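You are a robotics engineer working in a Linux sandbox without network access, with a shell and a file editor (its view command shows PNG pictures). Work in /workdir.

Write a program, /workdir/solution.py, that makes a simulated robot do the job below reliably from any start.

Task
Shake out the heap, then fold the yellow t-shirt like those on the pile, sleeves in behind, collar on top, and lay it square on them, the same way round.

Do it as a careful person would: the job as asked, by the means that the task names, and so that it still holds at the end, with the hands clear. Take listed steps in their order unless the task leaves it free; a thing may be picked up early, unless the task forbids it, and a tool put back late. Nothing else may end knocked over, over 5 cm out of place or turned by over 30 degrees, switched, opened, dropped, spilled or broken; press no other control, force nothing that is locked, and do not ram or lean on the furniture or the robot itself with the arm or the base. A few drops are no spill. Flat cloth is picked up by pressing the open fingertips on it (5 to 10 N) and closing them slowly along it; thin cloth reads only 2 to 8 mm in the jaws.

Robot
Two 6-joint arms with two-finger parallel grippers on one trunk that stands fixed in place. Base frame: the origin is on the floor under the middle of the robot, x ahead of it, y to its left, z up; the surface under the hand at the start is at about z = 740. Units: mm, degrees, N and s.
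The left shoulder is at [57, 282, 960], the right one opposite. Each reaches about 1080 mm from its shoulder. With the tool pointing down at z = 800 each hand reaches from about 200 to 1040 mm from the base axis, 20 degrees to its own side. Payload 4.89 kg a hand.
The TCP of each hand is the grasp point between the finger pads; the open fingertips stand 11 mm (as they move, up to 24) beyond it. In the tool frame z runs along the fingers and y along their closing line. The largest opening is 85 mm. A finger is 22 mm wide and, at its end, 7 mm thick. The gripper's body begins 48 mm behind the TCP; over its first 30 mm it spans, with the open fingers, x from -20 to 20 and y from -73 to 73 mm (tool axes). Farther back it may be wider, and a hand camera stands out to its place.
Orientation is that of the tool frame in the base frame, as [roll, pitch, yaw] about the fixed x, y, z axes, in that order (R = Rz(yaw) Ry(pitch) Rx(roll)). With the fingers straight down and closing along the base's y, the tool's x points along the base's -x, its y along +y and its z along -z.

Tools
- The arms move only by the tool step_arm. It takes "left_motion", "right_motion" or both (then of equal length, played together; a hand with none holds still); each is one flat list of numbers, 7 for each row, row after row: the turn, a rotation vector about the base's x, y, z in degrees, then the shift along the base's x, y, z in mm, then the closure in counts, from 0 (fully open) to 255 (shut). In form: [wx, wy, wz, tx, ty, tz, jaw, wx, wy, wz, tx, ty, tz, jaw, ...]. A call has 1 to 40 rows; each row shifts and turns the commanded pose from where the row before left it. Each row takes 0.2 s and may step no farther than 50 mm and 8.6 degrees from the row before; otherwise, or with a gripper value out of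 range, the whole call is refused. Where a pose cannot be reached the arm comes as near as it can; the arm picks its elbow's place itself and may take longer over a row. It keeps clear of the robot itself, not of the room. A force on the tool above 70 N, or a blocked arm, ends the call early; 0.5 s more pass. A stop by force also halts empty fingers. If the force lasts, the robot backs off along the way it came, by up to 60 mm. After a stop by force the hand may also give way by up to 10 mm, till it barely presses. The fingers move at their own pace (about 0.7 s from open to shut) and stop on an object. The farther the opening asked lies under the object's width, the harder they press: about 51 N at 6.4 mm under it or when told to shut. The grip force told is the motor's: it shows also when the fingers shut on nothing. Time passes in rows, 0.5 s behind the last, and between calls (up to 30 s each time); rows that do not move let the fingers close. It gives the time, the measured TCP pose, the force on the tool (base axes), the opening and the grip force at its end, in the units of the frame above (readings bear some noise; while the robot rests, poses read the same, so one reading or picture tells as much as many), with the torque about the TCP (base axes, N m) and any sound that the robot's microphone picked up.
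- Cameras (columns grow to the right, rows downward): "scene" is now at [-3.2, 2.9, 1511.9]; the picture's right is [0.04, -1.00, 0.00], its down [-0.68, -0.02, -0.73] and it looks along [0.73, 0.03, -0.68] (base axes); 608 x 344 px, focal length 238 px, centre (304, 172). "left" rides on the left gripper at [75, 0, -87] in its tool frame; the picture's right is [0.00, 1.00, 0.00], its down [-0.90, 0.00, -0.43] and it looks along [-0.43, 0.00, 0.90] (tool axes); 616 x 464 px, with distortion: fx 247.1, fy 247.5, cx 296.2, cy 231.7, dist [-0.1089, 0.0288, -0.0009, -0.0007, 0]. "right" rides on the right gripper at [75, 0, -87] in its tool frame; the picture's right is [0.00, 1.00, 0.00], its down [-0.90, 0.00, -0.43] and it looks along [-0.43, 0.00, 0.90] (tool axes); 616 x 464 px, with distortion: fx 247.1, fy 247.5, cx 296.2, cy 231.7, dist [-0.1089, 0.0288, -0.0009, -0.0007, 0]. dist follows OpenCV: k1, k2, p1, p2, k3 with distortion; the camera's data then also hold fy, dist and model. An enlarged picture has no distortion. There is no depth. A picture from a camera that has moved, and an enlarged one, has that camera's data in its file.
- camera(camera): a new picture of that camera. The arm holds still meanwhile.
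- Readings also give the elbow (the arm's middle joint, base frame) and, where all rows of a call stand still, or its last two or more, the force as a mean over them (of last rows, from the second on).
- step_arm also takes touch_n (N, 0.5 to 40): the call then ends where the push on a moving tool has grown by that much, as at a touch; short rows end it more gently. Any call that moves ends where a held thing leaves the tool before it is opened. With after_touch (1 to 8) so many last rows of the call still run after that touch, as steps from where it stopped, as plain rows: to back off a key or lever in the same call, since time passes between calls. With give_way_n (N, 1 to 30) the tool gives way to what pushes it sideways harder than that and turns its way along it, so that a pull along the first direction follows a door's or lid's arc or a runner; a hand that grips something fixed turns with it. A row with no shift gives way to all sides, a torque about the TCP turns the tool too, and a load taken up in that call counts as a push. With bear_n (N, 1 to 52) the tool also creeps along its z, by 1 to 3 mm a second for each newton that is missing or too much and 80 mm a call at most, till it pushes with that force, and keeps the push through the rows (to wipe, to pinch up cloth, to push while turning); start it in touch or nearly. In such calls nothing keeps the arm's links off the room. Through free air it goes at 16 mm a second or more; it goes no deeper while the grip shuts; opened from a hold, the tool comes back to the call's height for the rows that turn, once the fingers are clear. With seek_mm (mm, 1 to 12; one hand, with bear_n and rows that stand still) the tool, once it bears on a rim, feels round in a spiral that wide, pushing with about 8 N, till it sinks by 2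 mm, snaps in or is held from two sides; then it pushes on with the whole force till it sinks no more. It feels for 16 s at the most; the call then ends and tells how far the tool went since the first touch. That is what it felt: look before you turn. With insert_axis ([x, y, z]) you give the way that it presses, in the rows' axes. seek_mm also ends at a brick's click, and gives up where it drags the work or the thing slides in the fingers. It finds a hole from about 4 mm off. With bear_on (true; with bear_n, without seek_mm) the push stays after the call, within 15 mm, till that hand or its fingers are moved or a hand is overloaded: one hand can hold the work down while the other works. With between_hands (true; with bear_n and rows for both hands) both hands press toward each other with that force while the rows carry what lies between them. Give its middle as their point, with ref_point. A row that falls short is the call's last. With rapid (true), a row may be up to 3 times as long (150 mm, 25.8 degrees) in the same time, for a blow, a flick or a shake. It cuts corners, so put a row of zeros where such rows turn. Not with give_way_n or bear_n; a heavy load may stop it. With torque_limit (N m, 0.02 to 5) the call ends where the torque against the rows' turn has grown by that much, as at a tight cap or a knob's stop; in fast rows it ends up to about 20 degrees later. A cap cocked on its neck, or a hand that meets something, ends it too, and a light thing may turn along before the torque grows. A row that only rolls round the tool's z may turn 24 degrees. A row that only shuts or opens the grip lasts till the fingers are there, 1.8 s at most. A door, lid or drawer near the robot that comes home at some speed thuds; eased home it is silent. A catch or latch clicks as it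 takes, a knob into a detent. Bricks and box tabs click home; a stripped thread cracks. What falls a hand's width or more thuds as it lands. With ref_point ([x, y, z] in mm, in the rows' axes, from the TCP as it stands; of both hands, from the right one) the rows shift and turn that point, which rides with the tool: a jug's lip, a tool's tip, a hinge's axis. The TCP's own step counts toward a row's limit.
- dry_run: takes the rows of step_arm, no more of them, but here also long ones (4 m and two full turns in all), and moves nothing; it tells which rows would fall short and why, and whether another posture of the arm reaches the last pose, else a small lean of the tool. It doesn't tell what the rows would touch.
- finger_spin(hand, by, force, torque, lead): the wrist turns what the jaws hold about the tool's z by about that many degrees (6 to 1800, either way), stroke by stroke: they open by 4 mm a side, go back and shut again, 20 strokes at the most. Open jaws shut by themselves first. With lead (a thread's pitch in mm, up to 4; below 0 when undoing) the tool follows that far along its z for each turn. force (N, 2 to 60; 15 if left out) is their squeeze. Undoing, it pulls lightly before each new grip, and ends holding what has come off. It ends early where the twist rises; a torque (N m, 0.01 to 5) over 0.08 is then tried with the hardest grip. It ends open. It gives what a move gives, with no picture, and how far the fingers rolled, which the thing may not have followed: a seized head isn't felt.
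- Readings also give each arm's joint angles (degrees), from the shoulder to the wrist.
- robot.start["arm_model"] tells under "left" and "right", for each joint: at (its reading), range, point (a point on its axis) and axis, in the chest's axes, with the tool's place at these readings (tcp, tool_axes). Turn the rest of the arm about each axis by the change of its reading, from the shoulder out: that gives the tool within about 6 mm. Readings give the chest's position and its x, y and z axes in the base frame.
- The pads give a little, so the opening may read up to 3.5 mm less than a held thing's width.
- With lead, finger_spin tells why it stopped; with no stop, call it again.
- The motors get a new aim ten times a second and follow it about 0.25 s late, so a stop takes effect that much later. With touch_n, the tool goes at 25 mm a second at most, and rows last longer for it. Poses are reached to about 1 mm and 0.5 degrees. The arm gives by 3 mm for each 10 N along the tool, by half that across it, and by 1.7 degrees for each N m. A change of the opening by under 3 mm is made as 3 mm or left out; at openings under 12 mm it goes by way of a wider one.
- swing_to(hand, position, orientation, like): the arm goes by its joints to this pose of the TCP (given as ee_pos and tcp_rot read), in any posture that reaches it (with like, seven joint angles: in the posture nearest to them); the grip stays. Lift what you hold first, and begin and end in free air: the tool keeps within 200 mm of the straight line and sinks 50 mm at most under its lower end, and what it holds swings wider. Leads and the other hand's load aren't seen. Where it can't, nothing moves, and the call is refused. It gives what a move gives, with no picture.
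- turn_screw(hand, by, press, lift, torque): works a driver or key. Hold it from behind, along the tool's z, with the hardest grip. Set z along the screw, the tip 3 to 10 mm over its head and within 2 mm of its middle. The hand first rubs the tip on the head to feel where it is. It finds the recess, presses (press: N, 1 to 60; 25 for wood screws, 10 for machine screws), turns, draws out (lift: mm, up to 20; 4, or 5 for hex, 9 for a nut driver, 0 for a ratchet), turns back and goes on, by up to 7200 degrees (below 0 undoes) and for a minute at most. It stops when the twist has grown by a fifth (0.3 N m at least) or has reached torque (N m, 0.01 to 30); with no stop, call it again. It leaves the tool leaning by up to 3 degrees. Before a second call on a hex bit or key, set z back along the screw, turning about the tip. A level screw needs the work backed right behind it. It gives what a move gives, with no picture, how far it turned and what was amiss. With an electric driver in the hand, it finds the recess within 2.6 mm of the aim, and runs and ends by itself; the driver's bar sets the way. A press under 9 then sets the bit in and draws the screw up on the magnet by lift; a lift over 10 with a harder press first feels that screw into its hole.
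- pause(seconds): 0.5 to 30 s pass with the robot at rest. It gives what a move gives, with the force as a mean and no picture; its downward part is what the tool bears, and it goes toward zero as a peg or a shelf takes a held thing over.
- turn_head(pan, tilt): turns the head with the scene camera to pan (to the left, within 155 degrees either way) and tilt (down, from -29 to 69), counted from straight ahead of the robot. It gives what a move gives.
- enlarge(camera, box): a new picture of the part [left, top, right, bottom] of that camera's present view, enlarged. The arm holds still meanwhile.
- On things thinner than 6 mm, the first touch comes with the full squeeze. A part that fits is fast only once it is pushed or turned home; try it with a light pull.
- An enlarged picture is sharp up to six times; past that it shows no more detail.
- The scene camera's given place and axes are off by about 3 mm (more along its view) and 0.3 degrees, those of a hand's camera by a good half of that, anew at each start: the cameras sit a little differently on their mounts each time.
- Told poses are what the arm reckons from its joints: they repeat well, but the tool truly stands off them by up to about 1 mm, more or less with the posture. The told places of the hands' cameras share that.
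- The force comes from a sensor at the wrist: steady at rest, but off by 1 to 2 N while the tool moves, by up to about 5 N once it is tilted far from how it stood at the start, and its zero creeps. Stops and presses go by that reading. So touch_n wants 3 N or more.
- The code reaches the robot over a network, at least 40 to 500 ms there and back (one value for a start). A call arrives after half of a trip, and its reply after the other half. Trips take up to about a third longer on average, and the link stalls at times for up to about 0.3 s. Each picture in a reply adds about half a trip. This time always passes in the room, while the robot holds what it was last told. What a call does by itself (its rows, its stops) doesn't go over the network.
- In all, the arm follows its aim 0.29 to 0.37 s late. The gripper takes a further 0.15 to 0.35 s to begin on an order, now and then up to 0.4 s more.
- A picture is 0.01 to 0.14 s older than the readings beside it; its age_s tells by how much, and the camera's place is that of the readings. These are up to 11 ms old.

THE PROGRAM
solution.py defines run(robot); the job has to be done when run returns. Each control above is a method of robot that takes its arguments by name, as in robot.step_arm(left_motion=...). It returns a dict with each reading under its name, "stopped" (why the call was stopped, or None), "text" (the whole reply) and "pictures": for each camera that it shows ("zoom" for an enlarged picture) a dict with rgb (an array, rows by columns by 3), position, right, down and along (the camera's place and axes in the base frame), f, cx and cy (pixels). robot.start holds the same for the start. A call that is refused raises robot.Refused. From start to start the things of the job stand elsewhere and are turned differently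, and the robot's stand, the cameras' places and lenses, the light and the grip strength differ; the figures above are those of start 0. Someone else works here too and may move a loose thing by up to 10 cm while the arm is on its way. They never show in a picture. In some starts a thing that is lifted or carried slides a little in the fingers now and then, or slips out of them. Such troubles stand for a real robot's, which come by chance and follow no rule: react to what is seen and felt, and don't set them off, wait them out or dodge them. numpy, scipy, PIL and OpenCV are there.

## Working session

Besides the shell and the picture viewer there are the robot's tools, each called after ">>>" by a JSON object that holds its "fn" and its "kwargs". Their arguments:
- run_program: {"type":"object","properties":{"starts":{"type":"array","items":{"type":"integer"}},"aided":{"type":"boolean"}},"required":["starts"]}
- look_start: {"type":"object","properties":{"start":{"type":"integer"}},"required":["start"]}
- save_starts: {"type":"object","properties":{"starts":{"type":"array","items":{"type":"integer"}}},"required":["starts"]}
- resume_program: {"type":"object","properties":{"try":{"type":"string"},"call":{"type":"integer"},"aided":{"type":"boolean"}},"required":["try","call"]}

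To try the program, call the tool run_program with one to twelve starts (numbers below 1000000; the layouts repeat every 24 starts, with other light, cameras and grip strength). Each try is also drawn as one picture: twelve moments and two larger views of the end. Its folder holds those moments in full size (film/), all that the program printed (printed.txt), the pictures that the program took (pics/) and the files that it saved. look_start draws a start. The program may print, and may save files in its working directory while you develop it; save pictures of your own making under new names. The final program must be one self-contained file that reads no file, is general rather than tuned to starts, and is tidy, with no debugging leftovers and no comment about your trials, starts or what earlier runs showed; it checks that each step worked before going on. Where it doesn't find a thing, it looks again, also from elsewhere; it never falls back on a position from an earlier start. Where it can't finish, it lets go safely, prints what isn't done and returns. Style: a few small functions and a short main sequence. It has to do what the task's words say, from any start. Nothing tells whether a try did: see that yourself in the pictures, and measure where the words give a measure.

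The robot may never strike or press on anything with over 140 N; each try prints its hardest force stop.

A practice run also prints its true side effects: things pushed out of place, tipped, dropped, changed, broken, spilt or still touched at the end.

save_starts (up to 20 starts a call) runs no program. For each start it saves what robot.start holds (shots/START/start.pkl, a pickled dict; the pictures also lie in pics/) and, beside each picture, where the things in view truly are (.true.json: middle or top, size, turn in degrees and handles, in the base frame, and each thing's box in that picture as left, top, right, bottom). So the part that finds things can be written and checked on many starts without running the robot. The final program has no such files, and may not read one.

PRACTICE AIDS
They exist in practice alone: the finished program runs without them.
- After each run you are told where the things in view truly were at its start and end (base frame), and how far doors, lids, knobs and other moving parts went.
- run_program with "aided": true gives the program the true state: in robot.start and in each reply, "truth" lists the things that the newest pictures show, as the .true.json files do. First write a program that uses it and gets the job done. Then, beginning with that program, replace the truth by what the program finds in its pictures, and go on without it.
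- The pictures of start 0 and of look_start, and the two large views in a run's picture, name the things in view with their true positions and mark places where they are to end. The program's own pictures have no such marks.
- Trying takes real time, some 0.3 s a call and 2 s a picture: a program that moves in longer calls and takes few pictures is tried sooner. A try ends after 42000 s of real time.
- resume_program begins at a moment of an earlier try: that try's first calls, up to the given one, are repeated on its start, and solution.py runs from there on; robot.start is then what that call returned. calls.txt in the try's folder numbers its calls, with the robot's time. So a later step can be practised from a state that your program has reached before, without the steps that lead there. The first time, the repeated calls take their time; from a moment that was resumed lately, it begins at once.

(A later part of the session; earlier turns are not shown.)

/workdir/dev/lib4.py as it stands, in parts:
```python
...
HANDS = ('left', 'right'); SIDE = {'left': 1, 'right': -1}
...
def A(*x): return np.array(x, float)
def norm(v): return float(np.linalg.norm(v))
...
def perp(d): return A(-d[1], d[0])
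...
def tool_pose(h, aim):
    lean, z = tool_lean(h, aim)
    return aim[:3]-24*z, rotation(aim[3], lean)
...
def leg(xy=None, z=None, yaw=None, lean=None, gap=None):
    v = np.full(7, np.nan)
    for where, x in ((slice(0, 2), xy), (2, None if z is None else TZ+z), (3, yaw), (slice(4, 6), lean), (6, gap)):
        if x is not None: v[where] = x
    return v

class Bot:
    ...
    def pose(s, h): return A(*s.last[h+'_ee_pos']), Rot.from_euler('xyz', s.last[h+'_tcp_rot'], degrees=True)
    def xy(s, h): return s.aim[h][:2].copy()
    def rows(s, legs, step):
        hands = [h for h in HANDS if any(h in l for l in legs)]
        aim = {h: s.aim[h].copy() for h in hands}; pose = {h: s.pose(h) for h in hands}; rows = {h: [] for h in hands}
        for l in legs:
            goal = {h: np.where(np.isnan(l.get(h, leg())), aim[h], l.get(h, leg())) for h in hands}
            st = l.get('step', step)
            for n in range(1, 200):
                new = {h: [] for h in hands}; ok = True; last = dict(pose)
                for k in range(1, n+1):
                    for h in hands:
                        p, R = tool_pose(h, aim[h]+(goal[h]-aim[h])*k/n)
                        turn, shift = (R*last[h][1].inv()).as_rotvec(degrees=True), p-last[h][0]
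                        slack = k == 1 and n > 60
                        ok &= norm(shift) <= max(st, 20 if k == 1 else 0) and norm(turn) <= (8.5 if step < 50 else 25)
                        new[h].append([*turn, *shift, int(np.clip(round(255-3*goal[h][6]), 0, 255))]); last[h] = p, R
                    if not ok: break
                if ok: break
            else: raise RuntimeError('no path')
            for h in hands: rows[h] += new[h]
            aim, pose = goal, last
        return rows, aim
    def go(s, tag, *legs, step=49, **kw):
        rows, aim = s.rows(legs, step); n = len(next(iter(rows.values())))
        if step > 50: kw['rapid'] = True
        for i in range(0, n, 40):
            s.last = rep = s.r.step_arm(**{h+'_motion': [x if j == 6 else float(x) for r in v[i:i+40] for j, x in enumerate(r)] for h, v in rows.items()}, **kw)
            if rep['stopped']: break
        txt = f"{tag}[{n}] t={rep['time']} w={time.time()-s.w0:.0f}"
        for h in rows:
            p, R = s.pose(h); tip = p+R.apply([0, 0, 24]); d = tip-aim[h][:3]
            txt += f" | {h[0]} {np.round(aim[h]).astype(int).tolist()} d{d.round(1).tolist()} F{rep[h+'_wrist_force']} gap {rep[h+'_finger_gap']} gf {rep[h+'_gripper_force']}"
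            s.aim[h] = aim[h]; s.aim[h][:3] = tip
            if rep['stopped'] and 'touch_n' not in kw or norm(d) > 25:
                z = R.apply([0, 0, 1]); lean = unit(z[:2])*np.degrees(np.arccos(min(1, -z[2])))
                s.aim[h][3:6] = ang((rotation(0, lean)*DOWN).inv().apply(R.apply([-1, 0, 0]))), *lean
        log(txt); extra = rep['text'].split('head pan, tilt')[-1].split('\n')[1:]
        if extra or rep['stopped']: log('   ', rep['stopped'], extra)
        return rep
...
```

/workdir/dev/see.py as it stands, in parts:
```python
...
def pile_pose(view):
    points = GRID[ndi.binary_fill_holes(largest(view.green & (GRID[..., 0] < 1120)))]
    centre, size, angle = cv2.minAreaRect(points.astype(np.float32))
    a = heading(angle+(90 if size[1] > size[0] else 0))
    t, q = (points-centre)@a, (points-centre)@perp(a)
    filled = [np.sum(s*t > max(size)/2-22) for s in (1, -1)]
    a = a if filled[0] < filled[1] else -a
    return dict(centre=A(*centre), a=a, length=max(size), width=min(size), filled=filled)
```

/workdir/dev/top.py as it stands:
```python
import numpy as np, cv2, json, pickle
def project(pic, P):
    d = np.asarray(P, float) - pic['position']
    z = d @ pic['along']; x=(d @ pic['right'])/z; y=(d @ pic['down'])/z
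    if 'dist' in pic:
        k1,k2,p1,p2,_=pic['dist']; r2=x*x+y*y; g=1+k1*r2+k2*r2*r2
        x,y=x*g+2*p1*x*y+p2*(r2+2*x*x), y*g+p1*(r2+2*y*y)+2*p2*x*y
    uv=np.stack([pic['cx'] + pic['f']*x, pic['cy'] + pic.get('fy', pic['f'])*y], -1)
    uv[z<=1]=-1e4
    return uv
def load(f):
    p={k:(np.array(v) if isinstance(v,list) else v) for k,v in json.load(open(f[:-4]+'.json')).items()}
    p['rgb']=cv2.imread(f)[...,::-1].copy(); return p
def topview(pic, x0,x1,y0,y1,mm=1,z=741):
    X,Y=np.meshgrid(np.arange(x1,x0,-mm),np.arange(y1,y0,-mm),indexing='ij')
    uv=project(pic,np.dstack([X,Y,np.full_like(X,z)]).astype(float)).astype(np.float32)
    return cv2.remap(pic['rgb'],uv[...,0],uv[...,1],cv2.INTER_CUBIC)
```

```bash
cd /workdir; python - <<'E'
import re
s=open('dev/lib4.py').read()
i=s.index("    def rows(s, legs, step):"); j=s.index("    def go(s, tag")
s=s[:i]+'''    def rows(s, legs, step):
        hands = [h for h in HANDS if any(h in l for l in legs)]
        aim = {h: s.aim[h].copy() for h in hands}; pose = {h: s.pose(h) for h in hands}; rows = {h: [] for h in hands}
        most_mm, most_deg = (49.5, 8.5) if step < 50 else (149, 25.5)
        def steps_to(new): return {h: A(*(new[h][1]*pose[h][1].inv()).as_rotvec(degrees=True), *(new[h][0]-pose[h][0])) for h in hands}
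        def count(steps, mm, deg): return int(np.ceil(max(1, *(max(norm(d[:3])/deg, norm(d[3:])/mm) for d in steps.values()))))
        for l in legs:
            goal = {h: np.where(np.isnan(l.get(h, leg())), aim[h], l.get(h, leg())) for h in hands}
            n = count(steps_to({h: tool_pose(h, goal[h]) for h in hands}), min(l.get('step', step), most_mm*0.97), most_deg*0.95)
            for k in range(1, n+1):
                new = {h: tool_pose(h, aim[h]+(goal[h]-aim[h])*k/n) for h in hands}
                steps = steps_to(new); m = count(steps, most_mm, most_deg); pose = new
                for h in hands: rows[h] += [[*(steps[h]/m), int(np.clip(round(255-3*goal[h][6]), 0, 255))]]*m
            aim = goal
        return rows, aim
'''+s[j:]
open('dev/lib4.py','w').write(s)
s=open('dev/see.py').read()
s=s.replace("""    t, q = (points-centre)@a, (points-centre)@perp(a)
    filled""","""    a = a*np.sign(a[0])
    t, q = (points-centre)@a, (points-centre)@perp(a)
    filled""").replace("    a = a if filled[0] < filled[1] else -a\n","")
open('dev/see.py','w').write(s)
E
cat dev/lib4.py dev/see.py dev/e5.py > solution.py; python dev/t5.py; tail -60 /tmp/log.txt | cut -c1-260
```

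```text
  REACH call 39 {'left': (3, array([380., 251., 940.]), 619, {'j1': 10, 'sh': -22, 'el': 152, 'j5': 96, 'j6': -45})}
12 t 95.80000000000038 51 1.5518090724945068 [{'centre': array([ 635.6060791, -227.0892334]), 'a': array([ 0.99846035, -0.05547006]), 'length': 220.10504150390625, 'width': 174.8415069580078, 'filled': [np.int64(645), np.int64(652)]}]
  REACH call 39 {'left': (3, array([380., 251., 940.]), 619, {'j1': 10, 'sh': -22, 'el': 152, 'j5': 96, 'j6': -45})}
17 t 98.6000000000004 52 1.4838130474090576 [{'centre': array([ 726., -282.]), 'a': array([ 1.0000000e+00, -1.2246468e-16]), 'length': 220.0, 'width': 176.0, 'filled': [np.int64(678), np.int64(665)]}]
  REACH call 39 {'left': (3, array([380., 251., 940.]), 619, {'j1': 10, 'sh': -22, 'el': 152, 'j5': 96, 'j6': -45})}
14 t 103.00000000000043 55 1.472592830657959 [{'centre': array([ 786.74597168, -229.20495605]), 'a': array([0.99589321, 0.09053575]), 'length': 223.9854278564453, 'width': 176.36363220214844, 'filled': [np.int64(610), np.int64(670)]}]
  REACH call 46 {'left': (3, array([380., 251., 940.]), 619, {'j1': 10, 'sh': -22, 'el': 152, 'j5': 96, 'j6': -45})}
23 t 113.80000000000048 62 1.6876230239868164 [{'centre': array([ 840.29412842, -263.17645264]), 'a': array([ 0.97618706, -0.21693047]), 'length': 225.39073181152344, 'width': 177.44911193847656, 'filled': [np.int64(719), np.int64(653)]}]
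  REACH call 46 {'left': (3, array([380., 251., 940.]), 619, {'j1': 10, 'sh': -22, 'el': 152, 'j5': 96, 'j6': -45})}
10 t 114.00000000000051 61 1.6875567436218262 [{'centre': array([ 585., -560.]), 'a': array([1., 0.]), 'length': 218.0, 'width': 176.0, 'filled': [np.int64(363), np.int64(674)]}]
  REACH call 39 {'left': (3, array([380., 251., 940.]), 619, {'j1': 10, 'sh': -22, 'el': 152, 'j5': 96, 'j6': -45})}
20 t 103.20000000000044 54 1.5216054916381836 [{'centre': array([ 894.30773926, -329.46154785]), 'a': array([0.99227788, 0.12403474]), 'length': 220.5337677001953, 'width': 186.54823303222656, 'filled': [np.int64(714), np.int64(727)]}]
lay[14] t=38.0 w=1 | l [785, 148, 749, -90, -30, 0, 0] d[0.1, 0.0, 0.0] F[0.0, 0.0, 0.0] gap 3.0 gf 0.1 | r [785, -147, 749, 90, -30, 0, 0] d[-0.0, -0.0, 0.0] F[0.0, 0.0, 0.0] gap 3.0 gf 0.1
open[1] t=39.0 w=1 | l [785, 148, 753, -90, -30, 0, 24] d[0.0, 0.0, -0.1] F[0.0, 0.0, 0.0] gap 24.0 gf 0.1 | r [785, -147, 753, 90, -30, 0, 24] d[0.0, 0.0, -0.1] F[0.0, 0.0, 0.0] gap 24.0 gf 0.1
away[7] t=41.2 w=1 | l [430, 470, 1000, 0, 0, 0, 24] d[0.0, 0.0, 0.0] F[0.0, 0.0, 0.0] gap 24.0 gf 0.1 | r [430, -470, 1000, 0, 0, 0, 24] d[0.0, 0.0, 0.0] F[0.0, 0.0, 0.0] gap 24.0 gf 0.1
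  TRUTH flat ABCD [[726, -63, 743], [788, -58, 742], [787, -132, 741], [788, 61, 742]] N [838, -48, 742] c [781, -62, 762] open 0.22 top 805.0 corners [[673, -33, 755], [746, -150, 756], [892, -76, 750], [778, 67, 745]] 
{'a': array([0.99950573, 0.03143702]), 'l': array([-0.03143702,  0.99950573]), 'mid': np.float64(21.469348117295937), 'width': np.float64(316.7995889042087), 'end': np.float64(819.1508840685005), 'length': np.float64(437.77981160223095), 'fill': np.float64(0.9
over[6] t=43.2 w=1 | l [793, 198, 840, 2, 0, 0, 32] d[-0.0, 0.0, 0.0] F[0.0, 0.0, 0.0] gap 32.0 gf 0.1 | r [495, 218, 840, 2, 0, 0, 32] d[0.0, -0.0, 0.0] F[0.0, 0.0, 0.0] gap 32.0 gf 0.1
  match left [0. 0.] 0.0
  match right [0. 0.] 0.0
down[3] t=44.6 w=1 | l [793, 198, 741, 2, 0, 0, 32] d[-0.0, -0.1, 0.0] F[0.0, 0.0, 0.0] gap 32.0 gf 0.1 | r [495, 218, 741, 2, 0, 0, 32] d[0.0, 0.1, 0.0] F[0.0, 0.0, 0.0] gap 32.0 gf 0.1
close[3] t=46.0 w=1 | l [794, 182, 741, 2, 0, 0, 0] d[-0.0, 0.0, 0.0] F[0.0, 0.0, 0.0] gap 3.0 gf 0.1 | r [495, 202, 741, 2, 0, 0, 0] d[0.0, -0.1, 0.0] F[0.0, 0.0, 0.0] gap 3.0 gf 0.1
fold[8] t=48.4 w=1 | l [797, 93, 752, 2, -2, 50, 0] d[0.1, 0.0, 0.0] F[0.0, 0.0, 0.0] gap 3.0 gf 0.1 | r [500, 54, 752, 2, -2, 50, 0] d[-0.0, 0.0, 0.1] F[0.0, 0.0, 0.0] gap 3.0 gf 0.1
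open[1] t=49.4 w=1 | l [797, 93, 758, 2, -2, 50, 24] d[0.0, 0.0, -0.0] F[0.0, 0.0, 0.0] gap 24.0 gf 0.1 | r [500, 54, 759, 2, -2, 50, 24] d[0.0, 0.0, -0.0] F[0.0, 0.0, 0.0] gap 24.0 gf 0.1
away[7] t=51.6 w=1 | l [430, 470, 1000, 0, 0, 0, 24] d[0.0, 0.0, 0.0] F[0.0, 0.0, 0.0] gap 24.0 gf 0.1 | r [430, -470, 1000, 0, 0, 0, 24] d[0.0, 0.0, 0.0] F[0.0, 0.0, 0.0] gap 24.0 gf 0.1
  TRUTH side ABCD [[726, -63, 743], [788, -58, 742], [787, -132, 741], [788, 61, 742]] N [838, -48, 742] c [781, -62, 762] open 0.22 top 805.0 corners [[673, -33, 755], [746, -150, 756], [892, -76, 750], [778, 67, 745]] 
{'a': array([0.99948705, 0.03202544]), 'l': array([-0.03202544,  0.99948705]), 'mid': np.float64(-13.140715741374535), 'width': np.float64(251.24131377799293), 'end': np.float64(824.1139260751817), 'length': np.float64(444.82125258697965), 'fill': np.float64(0
over[6] t=53.6 w=1 | l [808, -106, 840, 2, 0, 0, 32] d[0.0, 0.0, 0.0] F[0.0, 0.0, 0.0] gap 32.0 gf 0.1 | r [495, -152, 840, 2, 0, 0, 32] d[-0.0, -0.0, 0.0] F[0.0, 0.0, 0.0] gap 32.0 gf 0.1
  match right [0. 0.] 0.0
  match left [0. 0.] 0.0
down[3] t=55.0 w=1 | l [808, -106, 741, 2, 0, 0, 32] d[-0.1, -0.0, 0.0] F[0.0, 0.0, 0.0] gap 32.0 gf 0.1 | r [495, -152, 741, 2, 0, 0, 32] d[0.1, -0.0, 0.0] F[0.0, 0.0, 0.0] gap 32.0 gf 0.1
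close[3] t=56.4 w=1 | l [807, -90, 741, 2, 0, 0, 0] d[0.1, -0.1, -0.0] F[0.0, 0.0, 0.0] gap 3.0 gf 0.1 | r [495, -136, 741, 2, 0, 0, 0] d[-0.0, -0.0, 0.0] F[0.0, 0.0, 0.0] gap 3.0 gf 0.1
fold[8] t=58.8 w=1 | l [805, -1, 756, 2, 2, -50, 0] d[-0.1, 0.0, -0.0] F[0.0, 0.0, 0.0] gap 3.0 gf 0.1 | r [489, 24, 756, 2, 2, -50, 0] d[-0.1, 0.0, -0.0] F[0.0, 0.0, 0.0] gap 3.0 gf 0.1
open[1] t=59.8 w=1 | l [805, -1, 762, 2, 2, -50, 24] d[0.0, 0.0, 0.1] F[0.0, 0.0, 0.0] gap 24.0 gf 0.1 | r [489, 25, 762, 2, 2, -50, 24] d[0.0, 0.0, 0.1] F[0.0, 0.0, 0.0] gap 24.0 gf 0.1
away[7] t=62.0 w=1 | l [430, 470, 1000, 0, 0, 0, 24] d[0.0, 0.0, 0.0] F[0.0, 0.0, 0.0] gap 24.0 gf 0.1 | r [430, -470, 1000, 0, 0, 0, 24] d[0.0, 0.0, 0.0] F[0.0, 0.0, 0.0] gap 24.0 gf 0.1
  TRUTH side ABCD [[726, -63, 743], [788, -58, 742], [787, -132, 741], [788, 61, 742]] N [838, -48, 742] c [781, -62, 762] open 0.22 top 805.0 corners [[673, -33, 755], [746, -150, 756], [892, -76, 750], [778, 67, 745]] 
{'a': array([0.99980139, 0.01992935]), 'l': array([-0.01992935,  0.99980139]), 'mid': np.float64(34.202689164199384), 'width': np.float64(190.82139304826836), 'end': np.float64(826.5918596678799), 'length': np.float64(448.66693396550374), 'fill': np.float64(0.
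over[6] t=64.0 w=1 | l [820, 115, 840, -89, 0, 0, 36] d[0.1, 0.0, 0.0] F[0.0, 0.0, 0.0] gap 36.00000000000001 gf 0.1 | r [816, -14, 840, 91, 0, 0, 36] d[0.1, 0.0, 0.0] F[0.0, 0.0, 0.0] gap 36.00000000000001 gf 0.1
  match left [0. 0.] 0.0
  match right [0. 0.] 0.0
down[3] t=65.4 w=1 | l [820, 115, 743, -89, 0, 0, 36] d[-0.0, 0.0, 0.0] F[0.0, 0.0, 0.0] gap 36.00000000000001 gf 0.1 | r [816, -14, 743, 91, 0, 0, 36] d[-0.0, -0.1, 0.0] F[0.0, 0.0, 0.0] gap 36.00000000000001 gf 0.1
close[3] t=66.8 w=1 | l [802, 114, 743, -89, 0, 0, 0] d[0.0, -0.0, 0.0] F[0.0, 0.0, 0.0] gap 3.0 gf 0.1 | r [798, -14, 743, 91, 0, 0, 0] d[-0.0, -0.0, 0.0] F[0.0, 0.0, 0.0] gap 3.0 gf 0.1
fold[16] t=70.8 w=1 | l [412, 106, 760, -89, 50, 1, 0] d[-0.1, -0.1, -0.0] F[0.0, 0.0, 0.0] gap 3.0 gf 0.1 | r [414, -22, 760, 91, 50, 1, 0] d[-0.0, 0.0, -0.0] F[0.0, 0.0, 0.0] gap 3.0 gf 0.1
open[1] t=71.8 w=1 | l [412, 106, 767, -89, 50, 1, 28] d[0.0, 0.0, -0.0] F[0.0, 0.0, 0.0] gap 28.000000000000004 gf 0.1 | r [414, -22, 767, 91, 50, 1, 28] d[0.0, 0.0, -0.0] F[0.0, 0.0, 0.0] gap 28.000000000000004 gf 0.1
away[7] t=74.0 w=1 | l [430, 470, 1000, 0, 0, 0, 28] d[0.0, 0.0, 0.0] F[0.0, 0.0, 0.0] gap 28.000000000000004 gf 0.1 | r [430, -470, 1000, 0, 0, 0, 28] d[0.0, 0.0, 0.0] F[0.0, 0.0, 0.0] gap 28.000000000000004 gf 0.1
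above[5] t=75.8 w=1 | r [894, -299, 1040, 90, 0, 0, 0] d[0.0, -0.0, 0.0] F[0.0, 0.0, 0.0] gap 3.0 gf 0.1
feel[3] t=77.2 w=1 | r [845, -336, 802, 90, 0, 0, 0] d[0.0, 0.1, 0.0] F[0.0, 0.0, 0.0] gap 3.0 gf 0.1
touch[6] t=78.8 w=1 | r [845, -336, 750, 90, 0, 0, 0] d[0.0, 0.0, 17.3] F[0.0, 0.0, 0.0] gap 3.0 gf 0.1
    touch []
back[5] t=80.6 w=1 | r [430, -470, 1000, 0, 0, 0, 0] d[0.0, 0.0, 0.0] F[0.0, 0.0, 0.0] gap 3.0 gf 0.1
27.299999999999955 {'centre': array([ 894.30773926, -329.46154785]), 'a': array([0.99227788, 0.12403474]), 'length': 220.5337677001953, 'width': 186.54823303222656, 'filled': [np.int64(714), np.int64(727)]} {'name': 'folded green t-shirt', 'centre': [913.0, -3
  TRUTH half ABCD [[726, -63, 743], [788, -58, 742], [787, -132, 741], [788, 61, 742]] N [838, -48, 742] c [781, -62, 762] open 0.22 top 805.0 corners [[673, -33, 755], [746, -150, 756], [892, -76, 750], [778, 67, 745]] 
{'a': array([ 0.99980743, -0.01962391]), 'l': array([0.01962391, 0.99980743]), 'mid': np.float64(58.62691781348077), 'width': np.float64(190.678426688662), 'end': np.float64(611.0006624224337), 'length': np.float64(239.15079319691432), 'fill': np.float64(0.959
packet 235.1515634670319 190.678426688662
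over[5] t=82.4 w=1 | l [397, 117, 840, -91, 10, 0, 40] d[-0.0, 0.1, -0.0] F[0.0, 0.0, 0.0] gap 40.0 gf 0.1 | r [396, -15, 840, 89, 10, 0, 40] d[-0.0, -0.0, -0.0] F[0.0, 0.0, 0.0] gap 40.0 gf 0.1
  match left [0. 0.] 0.0
  match right [0. 0.] 0.0
down[3] t=83.8 w=1 | l [397, 117, 750, -91, 10, 0, 40] d[-0.0, -0.0, 0.1] F[0.0, 0.0, 0.0] gap 40.0 gf 0.1 | r [396, -15, 750, 89, 10, 0, 40] d[-0.0, -0.0, 0.1] F[0.0, 0.0, 0.0] gap 40.0 gf 0.1
close[3] t=85.2 w=1 | l [417, 116, 747, -91, 10, 0, 0] d[0.0, 0.0, -0.0] F[0.0, 0.0, 0.0] gap 3.0 gf 0.1 | r [416, -16, 747, 89, 10, 0, 0] d[-0.0, 0.1, -0.0] F[0.0, 0.0, 0.0] gap 3.0 gf 0.1
delta 195 Lg 195.55395081521704
lift[14] t=88.8 w=1 | l [563, -173, 983, -83, 0, 0, 0] d[-0.0, 0.0, -0.1] F[0.0, 0.0, 0.0] gap 3.0 gf 0.1 | r [580, -308, 983, 97, 0, 0, 0] d[0.0, -0.0, -0.1] F[0.0, 0.0, 0.0] gap 3.0 gf 0.1
  TRUTH carried ABCD [[726, -63, 743], [788, -58, 742], [787, -132, 741], [788, 61, 742]] N [838, -48, 742] c [781, -62, 762] open 0.22 top 805.0 corners [[673, -33, 755], [746, -150, 756], [892, -76, 750], [778, 67, 745]] 
lay[12] t=92.0 w=1 | l [802, -143, 781, -83, -45, -6, 0] d[0.0, -0.1, -0.0] F[0.0, 0.0, 0.0] gap 3.0 gf 0.1 | r [818, -278, 781, 97, -45, -6, 0] d[-0.0, 0.1, 0.0] F[0.0, 0.0, 0.0] gap 3.0 gf 0.1
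  TRUTH down ABCD [[726, -63, 743], [788, -58, 742], [787, -132, 741], [788, 61, 742]] N [838, -48, 742] c [781, -62, 762] open 0.22 top 805.0 corners [[673, -33, 755], [746, -150, 756], [892, -76, 750], [778, 67, 745]] 
open[1] t=93.0 w=1 | l [802, -143, 782, -83, -45, -6, 24] d[-0.0, -0.0, 0.1] F[0.0, 0.0, 0.0] gap 24.0 gf 0.1
away[9] t=95.6 w=1 | l [430, 470, 1000, 0, 0, 0, 24] d[0.0, 0.0, 0.0] F[0.0, 0.0, 0.0] gap 24.0 gf 0.1
  TRUTH left off ABCD [[726, -63, 743], [788, -58, 742], [787, -132, 741], [788, 61, 742]] N [838, -48, 742] c [781, -62, 762] open 0.22 top 805.0 corners [[673, -33, 755], [746, -150, 756], [892, -76, 750], [778, 67, 745]] 
pull[8] t=98.0 w=2 | r [980, -387, 781, 97, -45, -6, 0] d[0.0, -0.1, 0.0] F[0.0, 0.0, 0.0] gap 3.0 gf 0.1
open[1] t=99.0 w=2 | r [980, -387, 782, 97, -45, -6, 24] d[0.0, -0.0, -0.0] F[0.0, 0.0, 0.0] gap 24.0 gf 0.1
away[8] t=101.4 w=2 | r [430, -470, 1000, 0, 0, 0, 24] d[0.0, 0.0, 0.0] F[0.0, 0.0, 0.0] gap 24.0 gf 0.1
  TRUTH end ABCD [[726, -63, 743], [788, -58, 742], [787, -132, 741], [788, 61, 742]] N [838, -48, 742] c [781, -62, 762] open 0.22 top 805.0 corners [[673, -33, 755], [746, -150, 756], [892, -76, 750], [778, 67, 745]] 
above[5] t=103.2 w=2 | r [894, -299, 1040, 90, 0, 0, 0] d[0.0, -0.0, 0.0] F[0.0, 0.0, 0.0] gap 3.0 gf 0.1
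```

>>> {"fn": "run_program", "kwargs": {"starts": [12,17,14,23,10,20], "aided": true}}

```text
start 12: the program ran to its end; ended at 101 s after 68 calls; force stops 0; side effects: ld tee is still touched; picture: runs/010_start12/film.png
truly, at the start (base frame, mm): yellow t-shirt middle [803.0, 56.0, 762.0], its own corners (two of the hem, then the upper outer ends) [[766.0, 15.0, 743.0], [804.0, 63.0, 742.0], [858.0, 13.0, 741.0], [716.0, 144.0, 742.0]], the middle of its top edge [831.0, 107.0, 742.0], 22% lying open; folded green t-shirt middle [652.0, -235.0, 771.0], turned -96.0 degrees; folded blue t-shirt middle [662.0, -237.0, 750.0], turned -98.0 degrees
truly, at the end (base frame, mm): yellow t-shirt middle [571.0, 96.0, 747.0], its own corners (two of the hem, then the upper outer ends) [[795.0, 138.0, 750.0], [792.0, 54.0, 750.0], [448.0, 93.0, 771.0], [464.0, 50.0, 753.0]], the middle of its top edge [380.0, 88.0, 742.0], 53% lying open; folded green t-shirt middle [652.0, -235.0, 771.0], turned -96.0 degrees; folded blue t-shirt middle [662.0, -237.0, 750.0], turned -98.0 degrees
trouble empty

start 17: the program ran to its end; ended at 115 s after 78 calls; force stops 0; side effects: none; picture: runs/010_start17/film.png
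truly, at the start (base frame, mm): yellow t-shirt middle [757.0, 24.0, 762.0], its own corners (two of the hem, then the upper outer ends) [[704.0, 9.0, 743.0], [762.0, 29.0, 742.0], [780.0, -43.0, 741.0], [732.0, 144.0, 742.0]], the middle of its top edge [808.0, 51.0, 742.0], 22% lying open; folded green t-shirt middle [742.0, -287.0, 771.0], turned -92.0 degrees; folded blue t-shirt middle [752.0, -286.0, 750.0], turned -94.0 degrees
truly, at the end (base frame, mm): yellow t-shirt middle [632.0, -261.0, 769.0], its own corners (two of the hem, then the upper outer ends) [[829.0, -259.0, 793.0], [831.0, -334.0, 792.0], [554.0, -261.0, 767.0], [574.0, -219.0, 765.0]], the middle of its top edge [465.0, -196.0, 742.0], 47% lying open; folded green t-shirt middle [742.0, -287.0, 771.0], turned -92.0 degrees; folded blue t-shirt middle [752.0, -286.0, 750.0], turned -94.0 degrees
truly, parts that move: table lamp switch slides from 0 (shut) to 2 (open) mm: -0 at the start, -0 to -0 on the way, -0 at the end

start 14: the program ran to its end; ended at 157 s after 82 calls; force stops 0; side effects: none; picture: runs/010_start14/film.png
truly, at the start (base frame, mm): yellow t-shirt middle [733.0, 42.0, 762.0], its own corners (two of the hem, then the upper outer ends) [[689.0, 8.0, 743.0], [736.0, 49.0, 742.0], [779.0, -10.0, 741.0], [664.0, 144.0, 742.0]], the middle of its top edge [770.0, 87.0, 742.0], 22% lying open; folded green t-shirt middle [810.0, -240.0, 771.0], turned -87.0 degrees; folded blue t-shirt middle [821.0, -235.0, 750.0], turned -90.0 degrees
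truly, at the end (base frame, mm): yellow t-shirt middle [702.0, -208.0, 764.0], its own corners (two of the hem, then the upper outer ends) [[913.0, -120.0, 742.0], [888.0, -299.0, 792.0], [615.0, -208.0, 777.0], [593.0, -235.0, 748.0]], the middle of its top edge [518.0, -163.0, 742.0], 55% lying open; folded green t-shirt middle [814.0, -244.0, 771.0], turned -87.0 degrees; folded blue t-shirt middle [821.0, -235.0, 750.0], turned -90.0 degrees
truly, parts that move: table lamp switch slides from 0 (shut) to 2 (open) mm: -0 at the start, -0 to -0 on the way, -0 at the end

start 23: the program ran to its end; ended at 150 s after 91 calls; force stops 0; side effects: none; picture: runs/010_start23/film.png
truly, at the start (base frame, mm): yellow t-shirt middle [806.0, -55.0, 762.0], its own corners (two of the hem, then the upper outer ends) [[762.0, -89.0, 743.0], [809.0, -48.0, 742.0], [852.0, -107.0, 741.0], [737.0, 47.0, 742.0]], the middle of its top edge [843.0, -10.0, 742.0], 22% lying open; folded green t-shirt middle [855.0, -270.0, 771.0], turned -103.0 degrees; folded blue t-shirt middle [864.0, -271.0, 750.0], turned -105.0 degrees
truly, at the end (base frame, mm): yellow t-shirt middle [754.0, -222.0, 768.0], its own corners (two of the hem, then the upper outer ends) [[968.0, -254.0, 808.0], [945.0, -326.0, 800.0], [692.0, -202.0, 774.0], [691.0, -169.0, 764.0]], the middle of its top edge [574.0, -156.0, 742.0], 51% lying open; folded green t-shirt middle [855.0, -270.0, 771.0], turned -103.0 degrees; folded blue t-shirt middle [864.0, -271.0, 750.0], turned -105.0 degrees

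start 10: the program ran to its end; ended at 167 s after 91 calls; force stops 0; side effects: none; picture: runs/010_start10/film.png
truly, at the start (base frame, mm): yellow t-shirt middle [710.0, -353.0, 762.0], its own corners (two of the hem, then the upper outer ends) [[655.0, -362.0, 743.0], [716.0, -349.0, 742.0], [724.0, -422.0, 741.0], [700.0, -230.0, 742.0]], the middle of its top edge [764.0, -332.0, 742.0], 22% lying open; folded green t-shirt middle [598.0, -563.0, 771.0], turned -92.0 degrees; folded blue t-shirt middle [608.0, -562.0, 750.0], turned -95.0 degrees
truly, at the end (base frame, mm): yellow t-shirt middle [543.0, -499.0, 777.0], its own corners (two of the hem, then the upper outer ends) [[694.0, -468.0, 786.0], [635.0, -608.0, 812.0], [524.0, -479.0, 783.0], [470.0, -472.0, 776.0]], the middle of its top edge [529.0, -416.0, 777.0], 35% lying open; folded green t-shirt middle [617.0, -578.0, 771.0], turned -93.0 degrees; folded blue t-shirt middle [611.0, -564.0, 750.0], turned -95.0 degrees

start 20: the program ran to its end; ended at 158 s after 81 calls; force stops 0; side effects: none; picture: runs/010_start20/film.png
truly, at the start (base frame, mm): yellow t-shirt middle [781.0, -62.0, 762.0], its own corners (two of the hem, then the upper outer ends) [[726.0, -63.0, 743.0], [788.0, -58.0, 742.0], [787.0, -132.0, 741.0], [788.0, 61.0, 742.0]], the middle of its top edge [838.0, -48.0, 742.0], 22% lying open; folded green t-shirt middle [913.0, -329.0, 771.0], turned -84.0 degrees; folded blue t-shirt middle [925.0, -320.0, 750.0], turned -86.0 degrees
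truly, at the end (base frame, mm): yellow t-shirt middle [808.0, -297.0, 766.0], its own corners (two of the hem, then the upper outer ends) [[981.0, -191.0, 741.0], [1010.0, -365.0, 793.0], [732.0, -316.0, 774.0], [710.0, -251.0, 758.0]], the middle of its top edge [618.0, -281.0, 742.0], 53% lying open; folded green t-shirt middle [914.0, -329.0, 771.0], turned -84.0 degrees; folded blue t-shirt middle [925.0, -320.0, 750.0], turned -86.0 degrees
```

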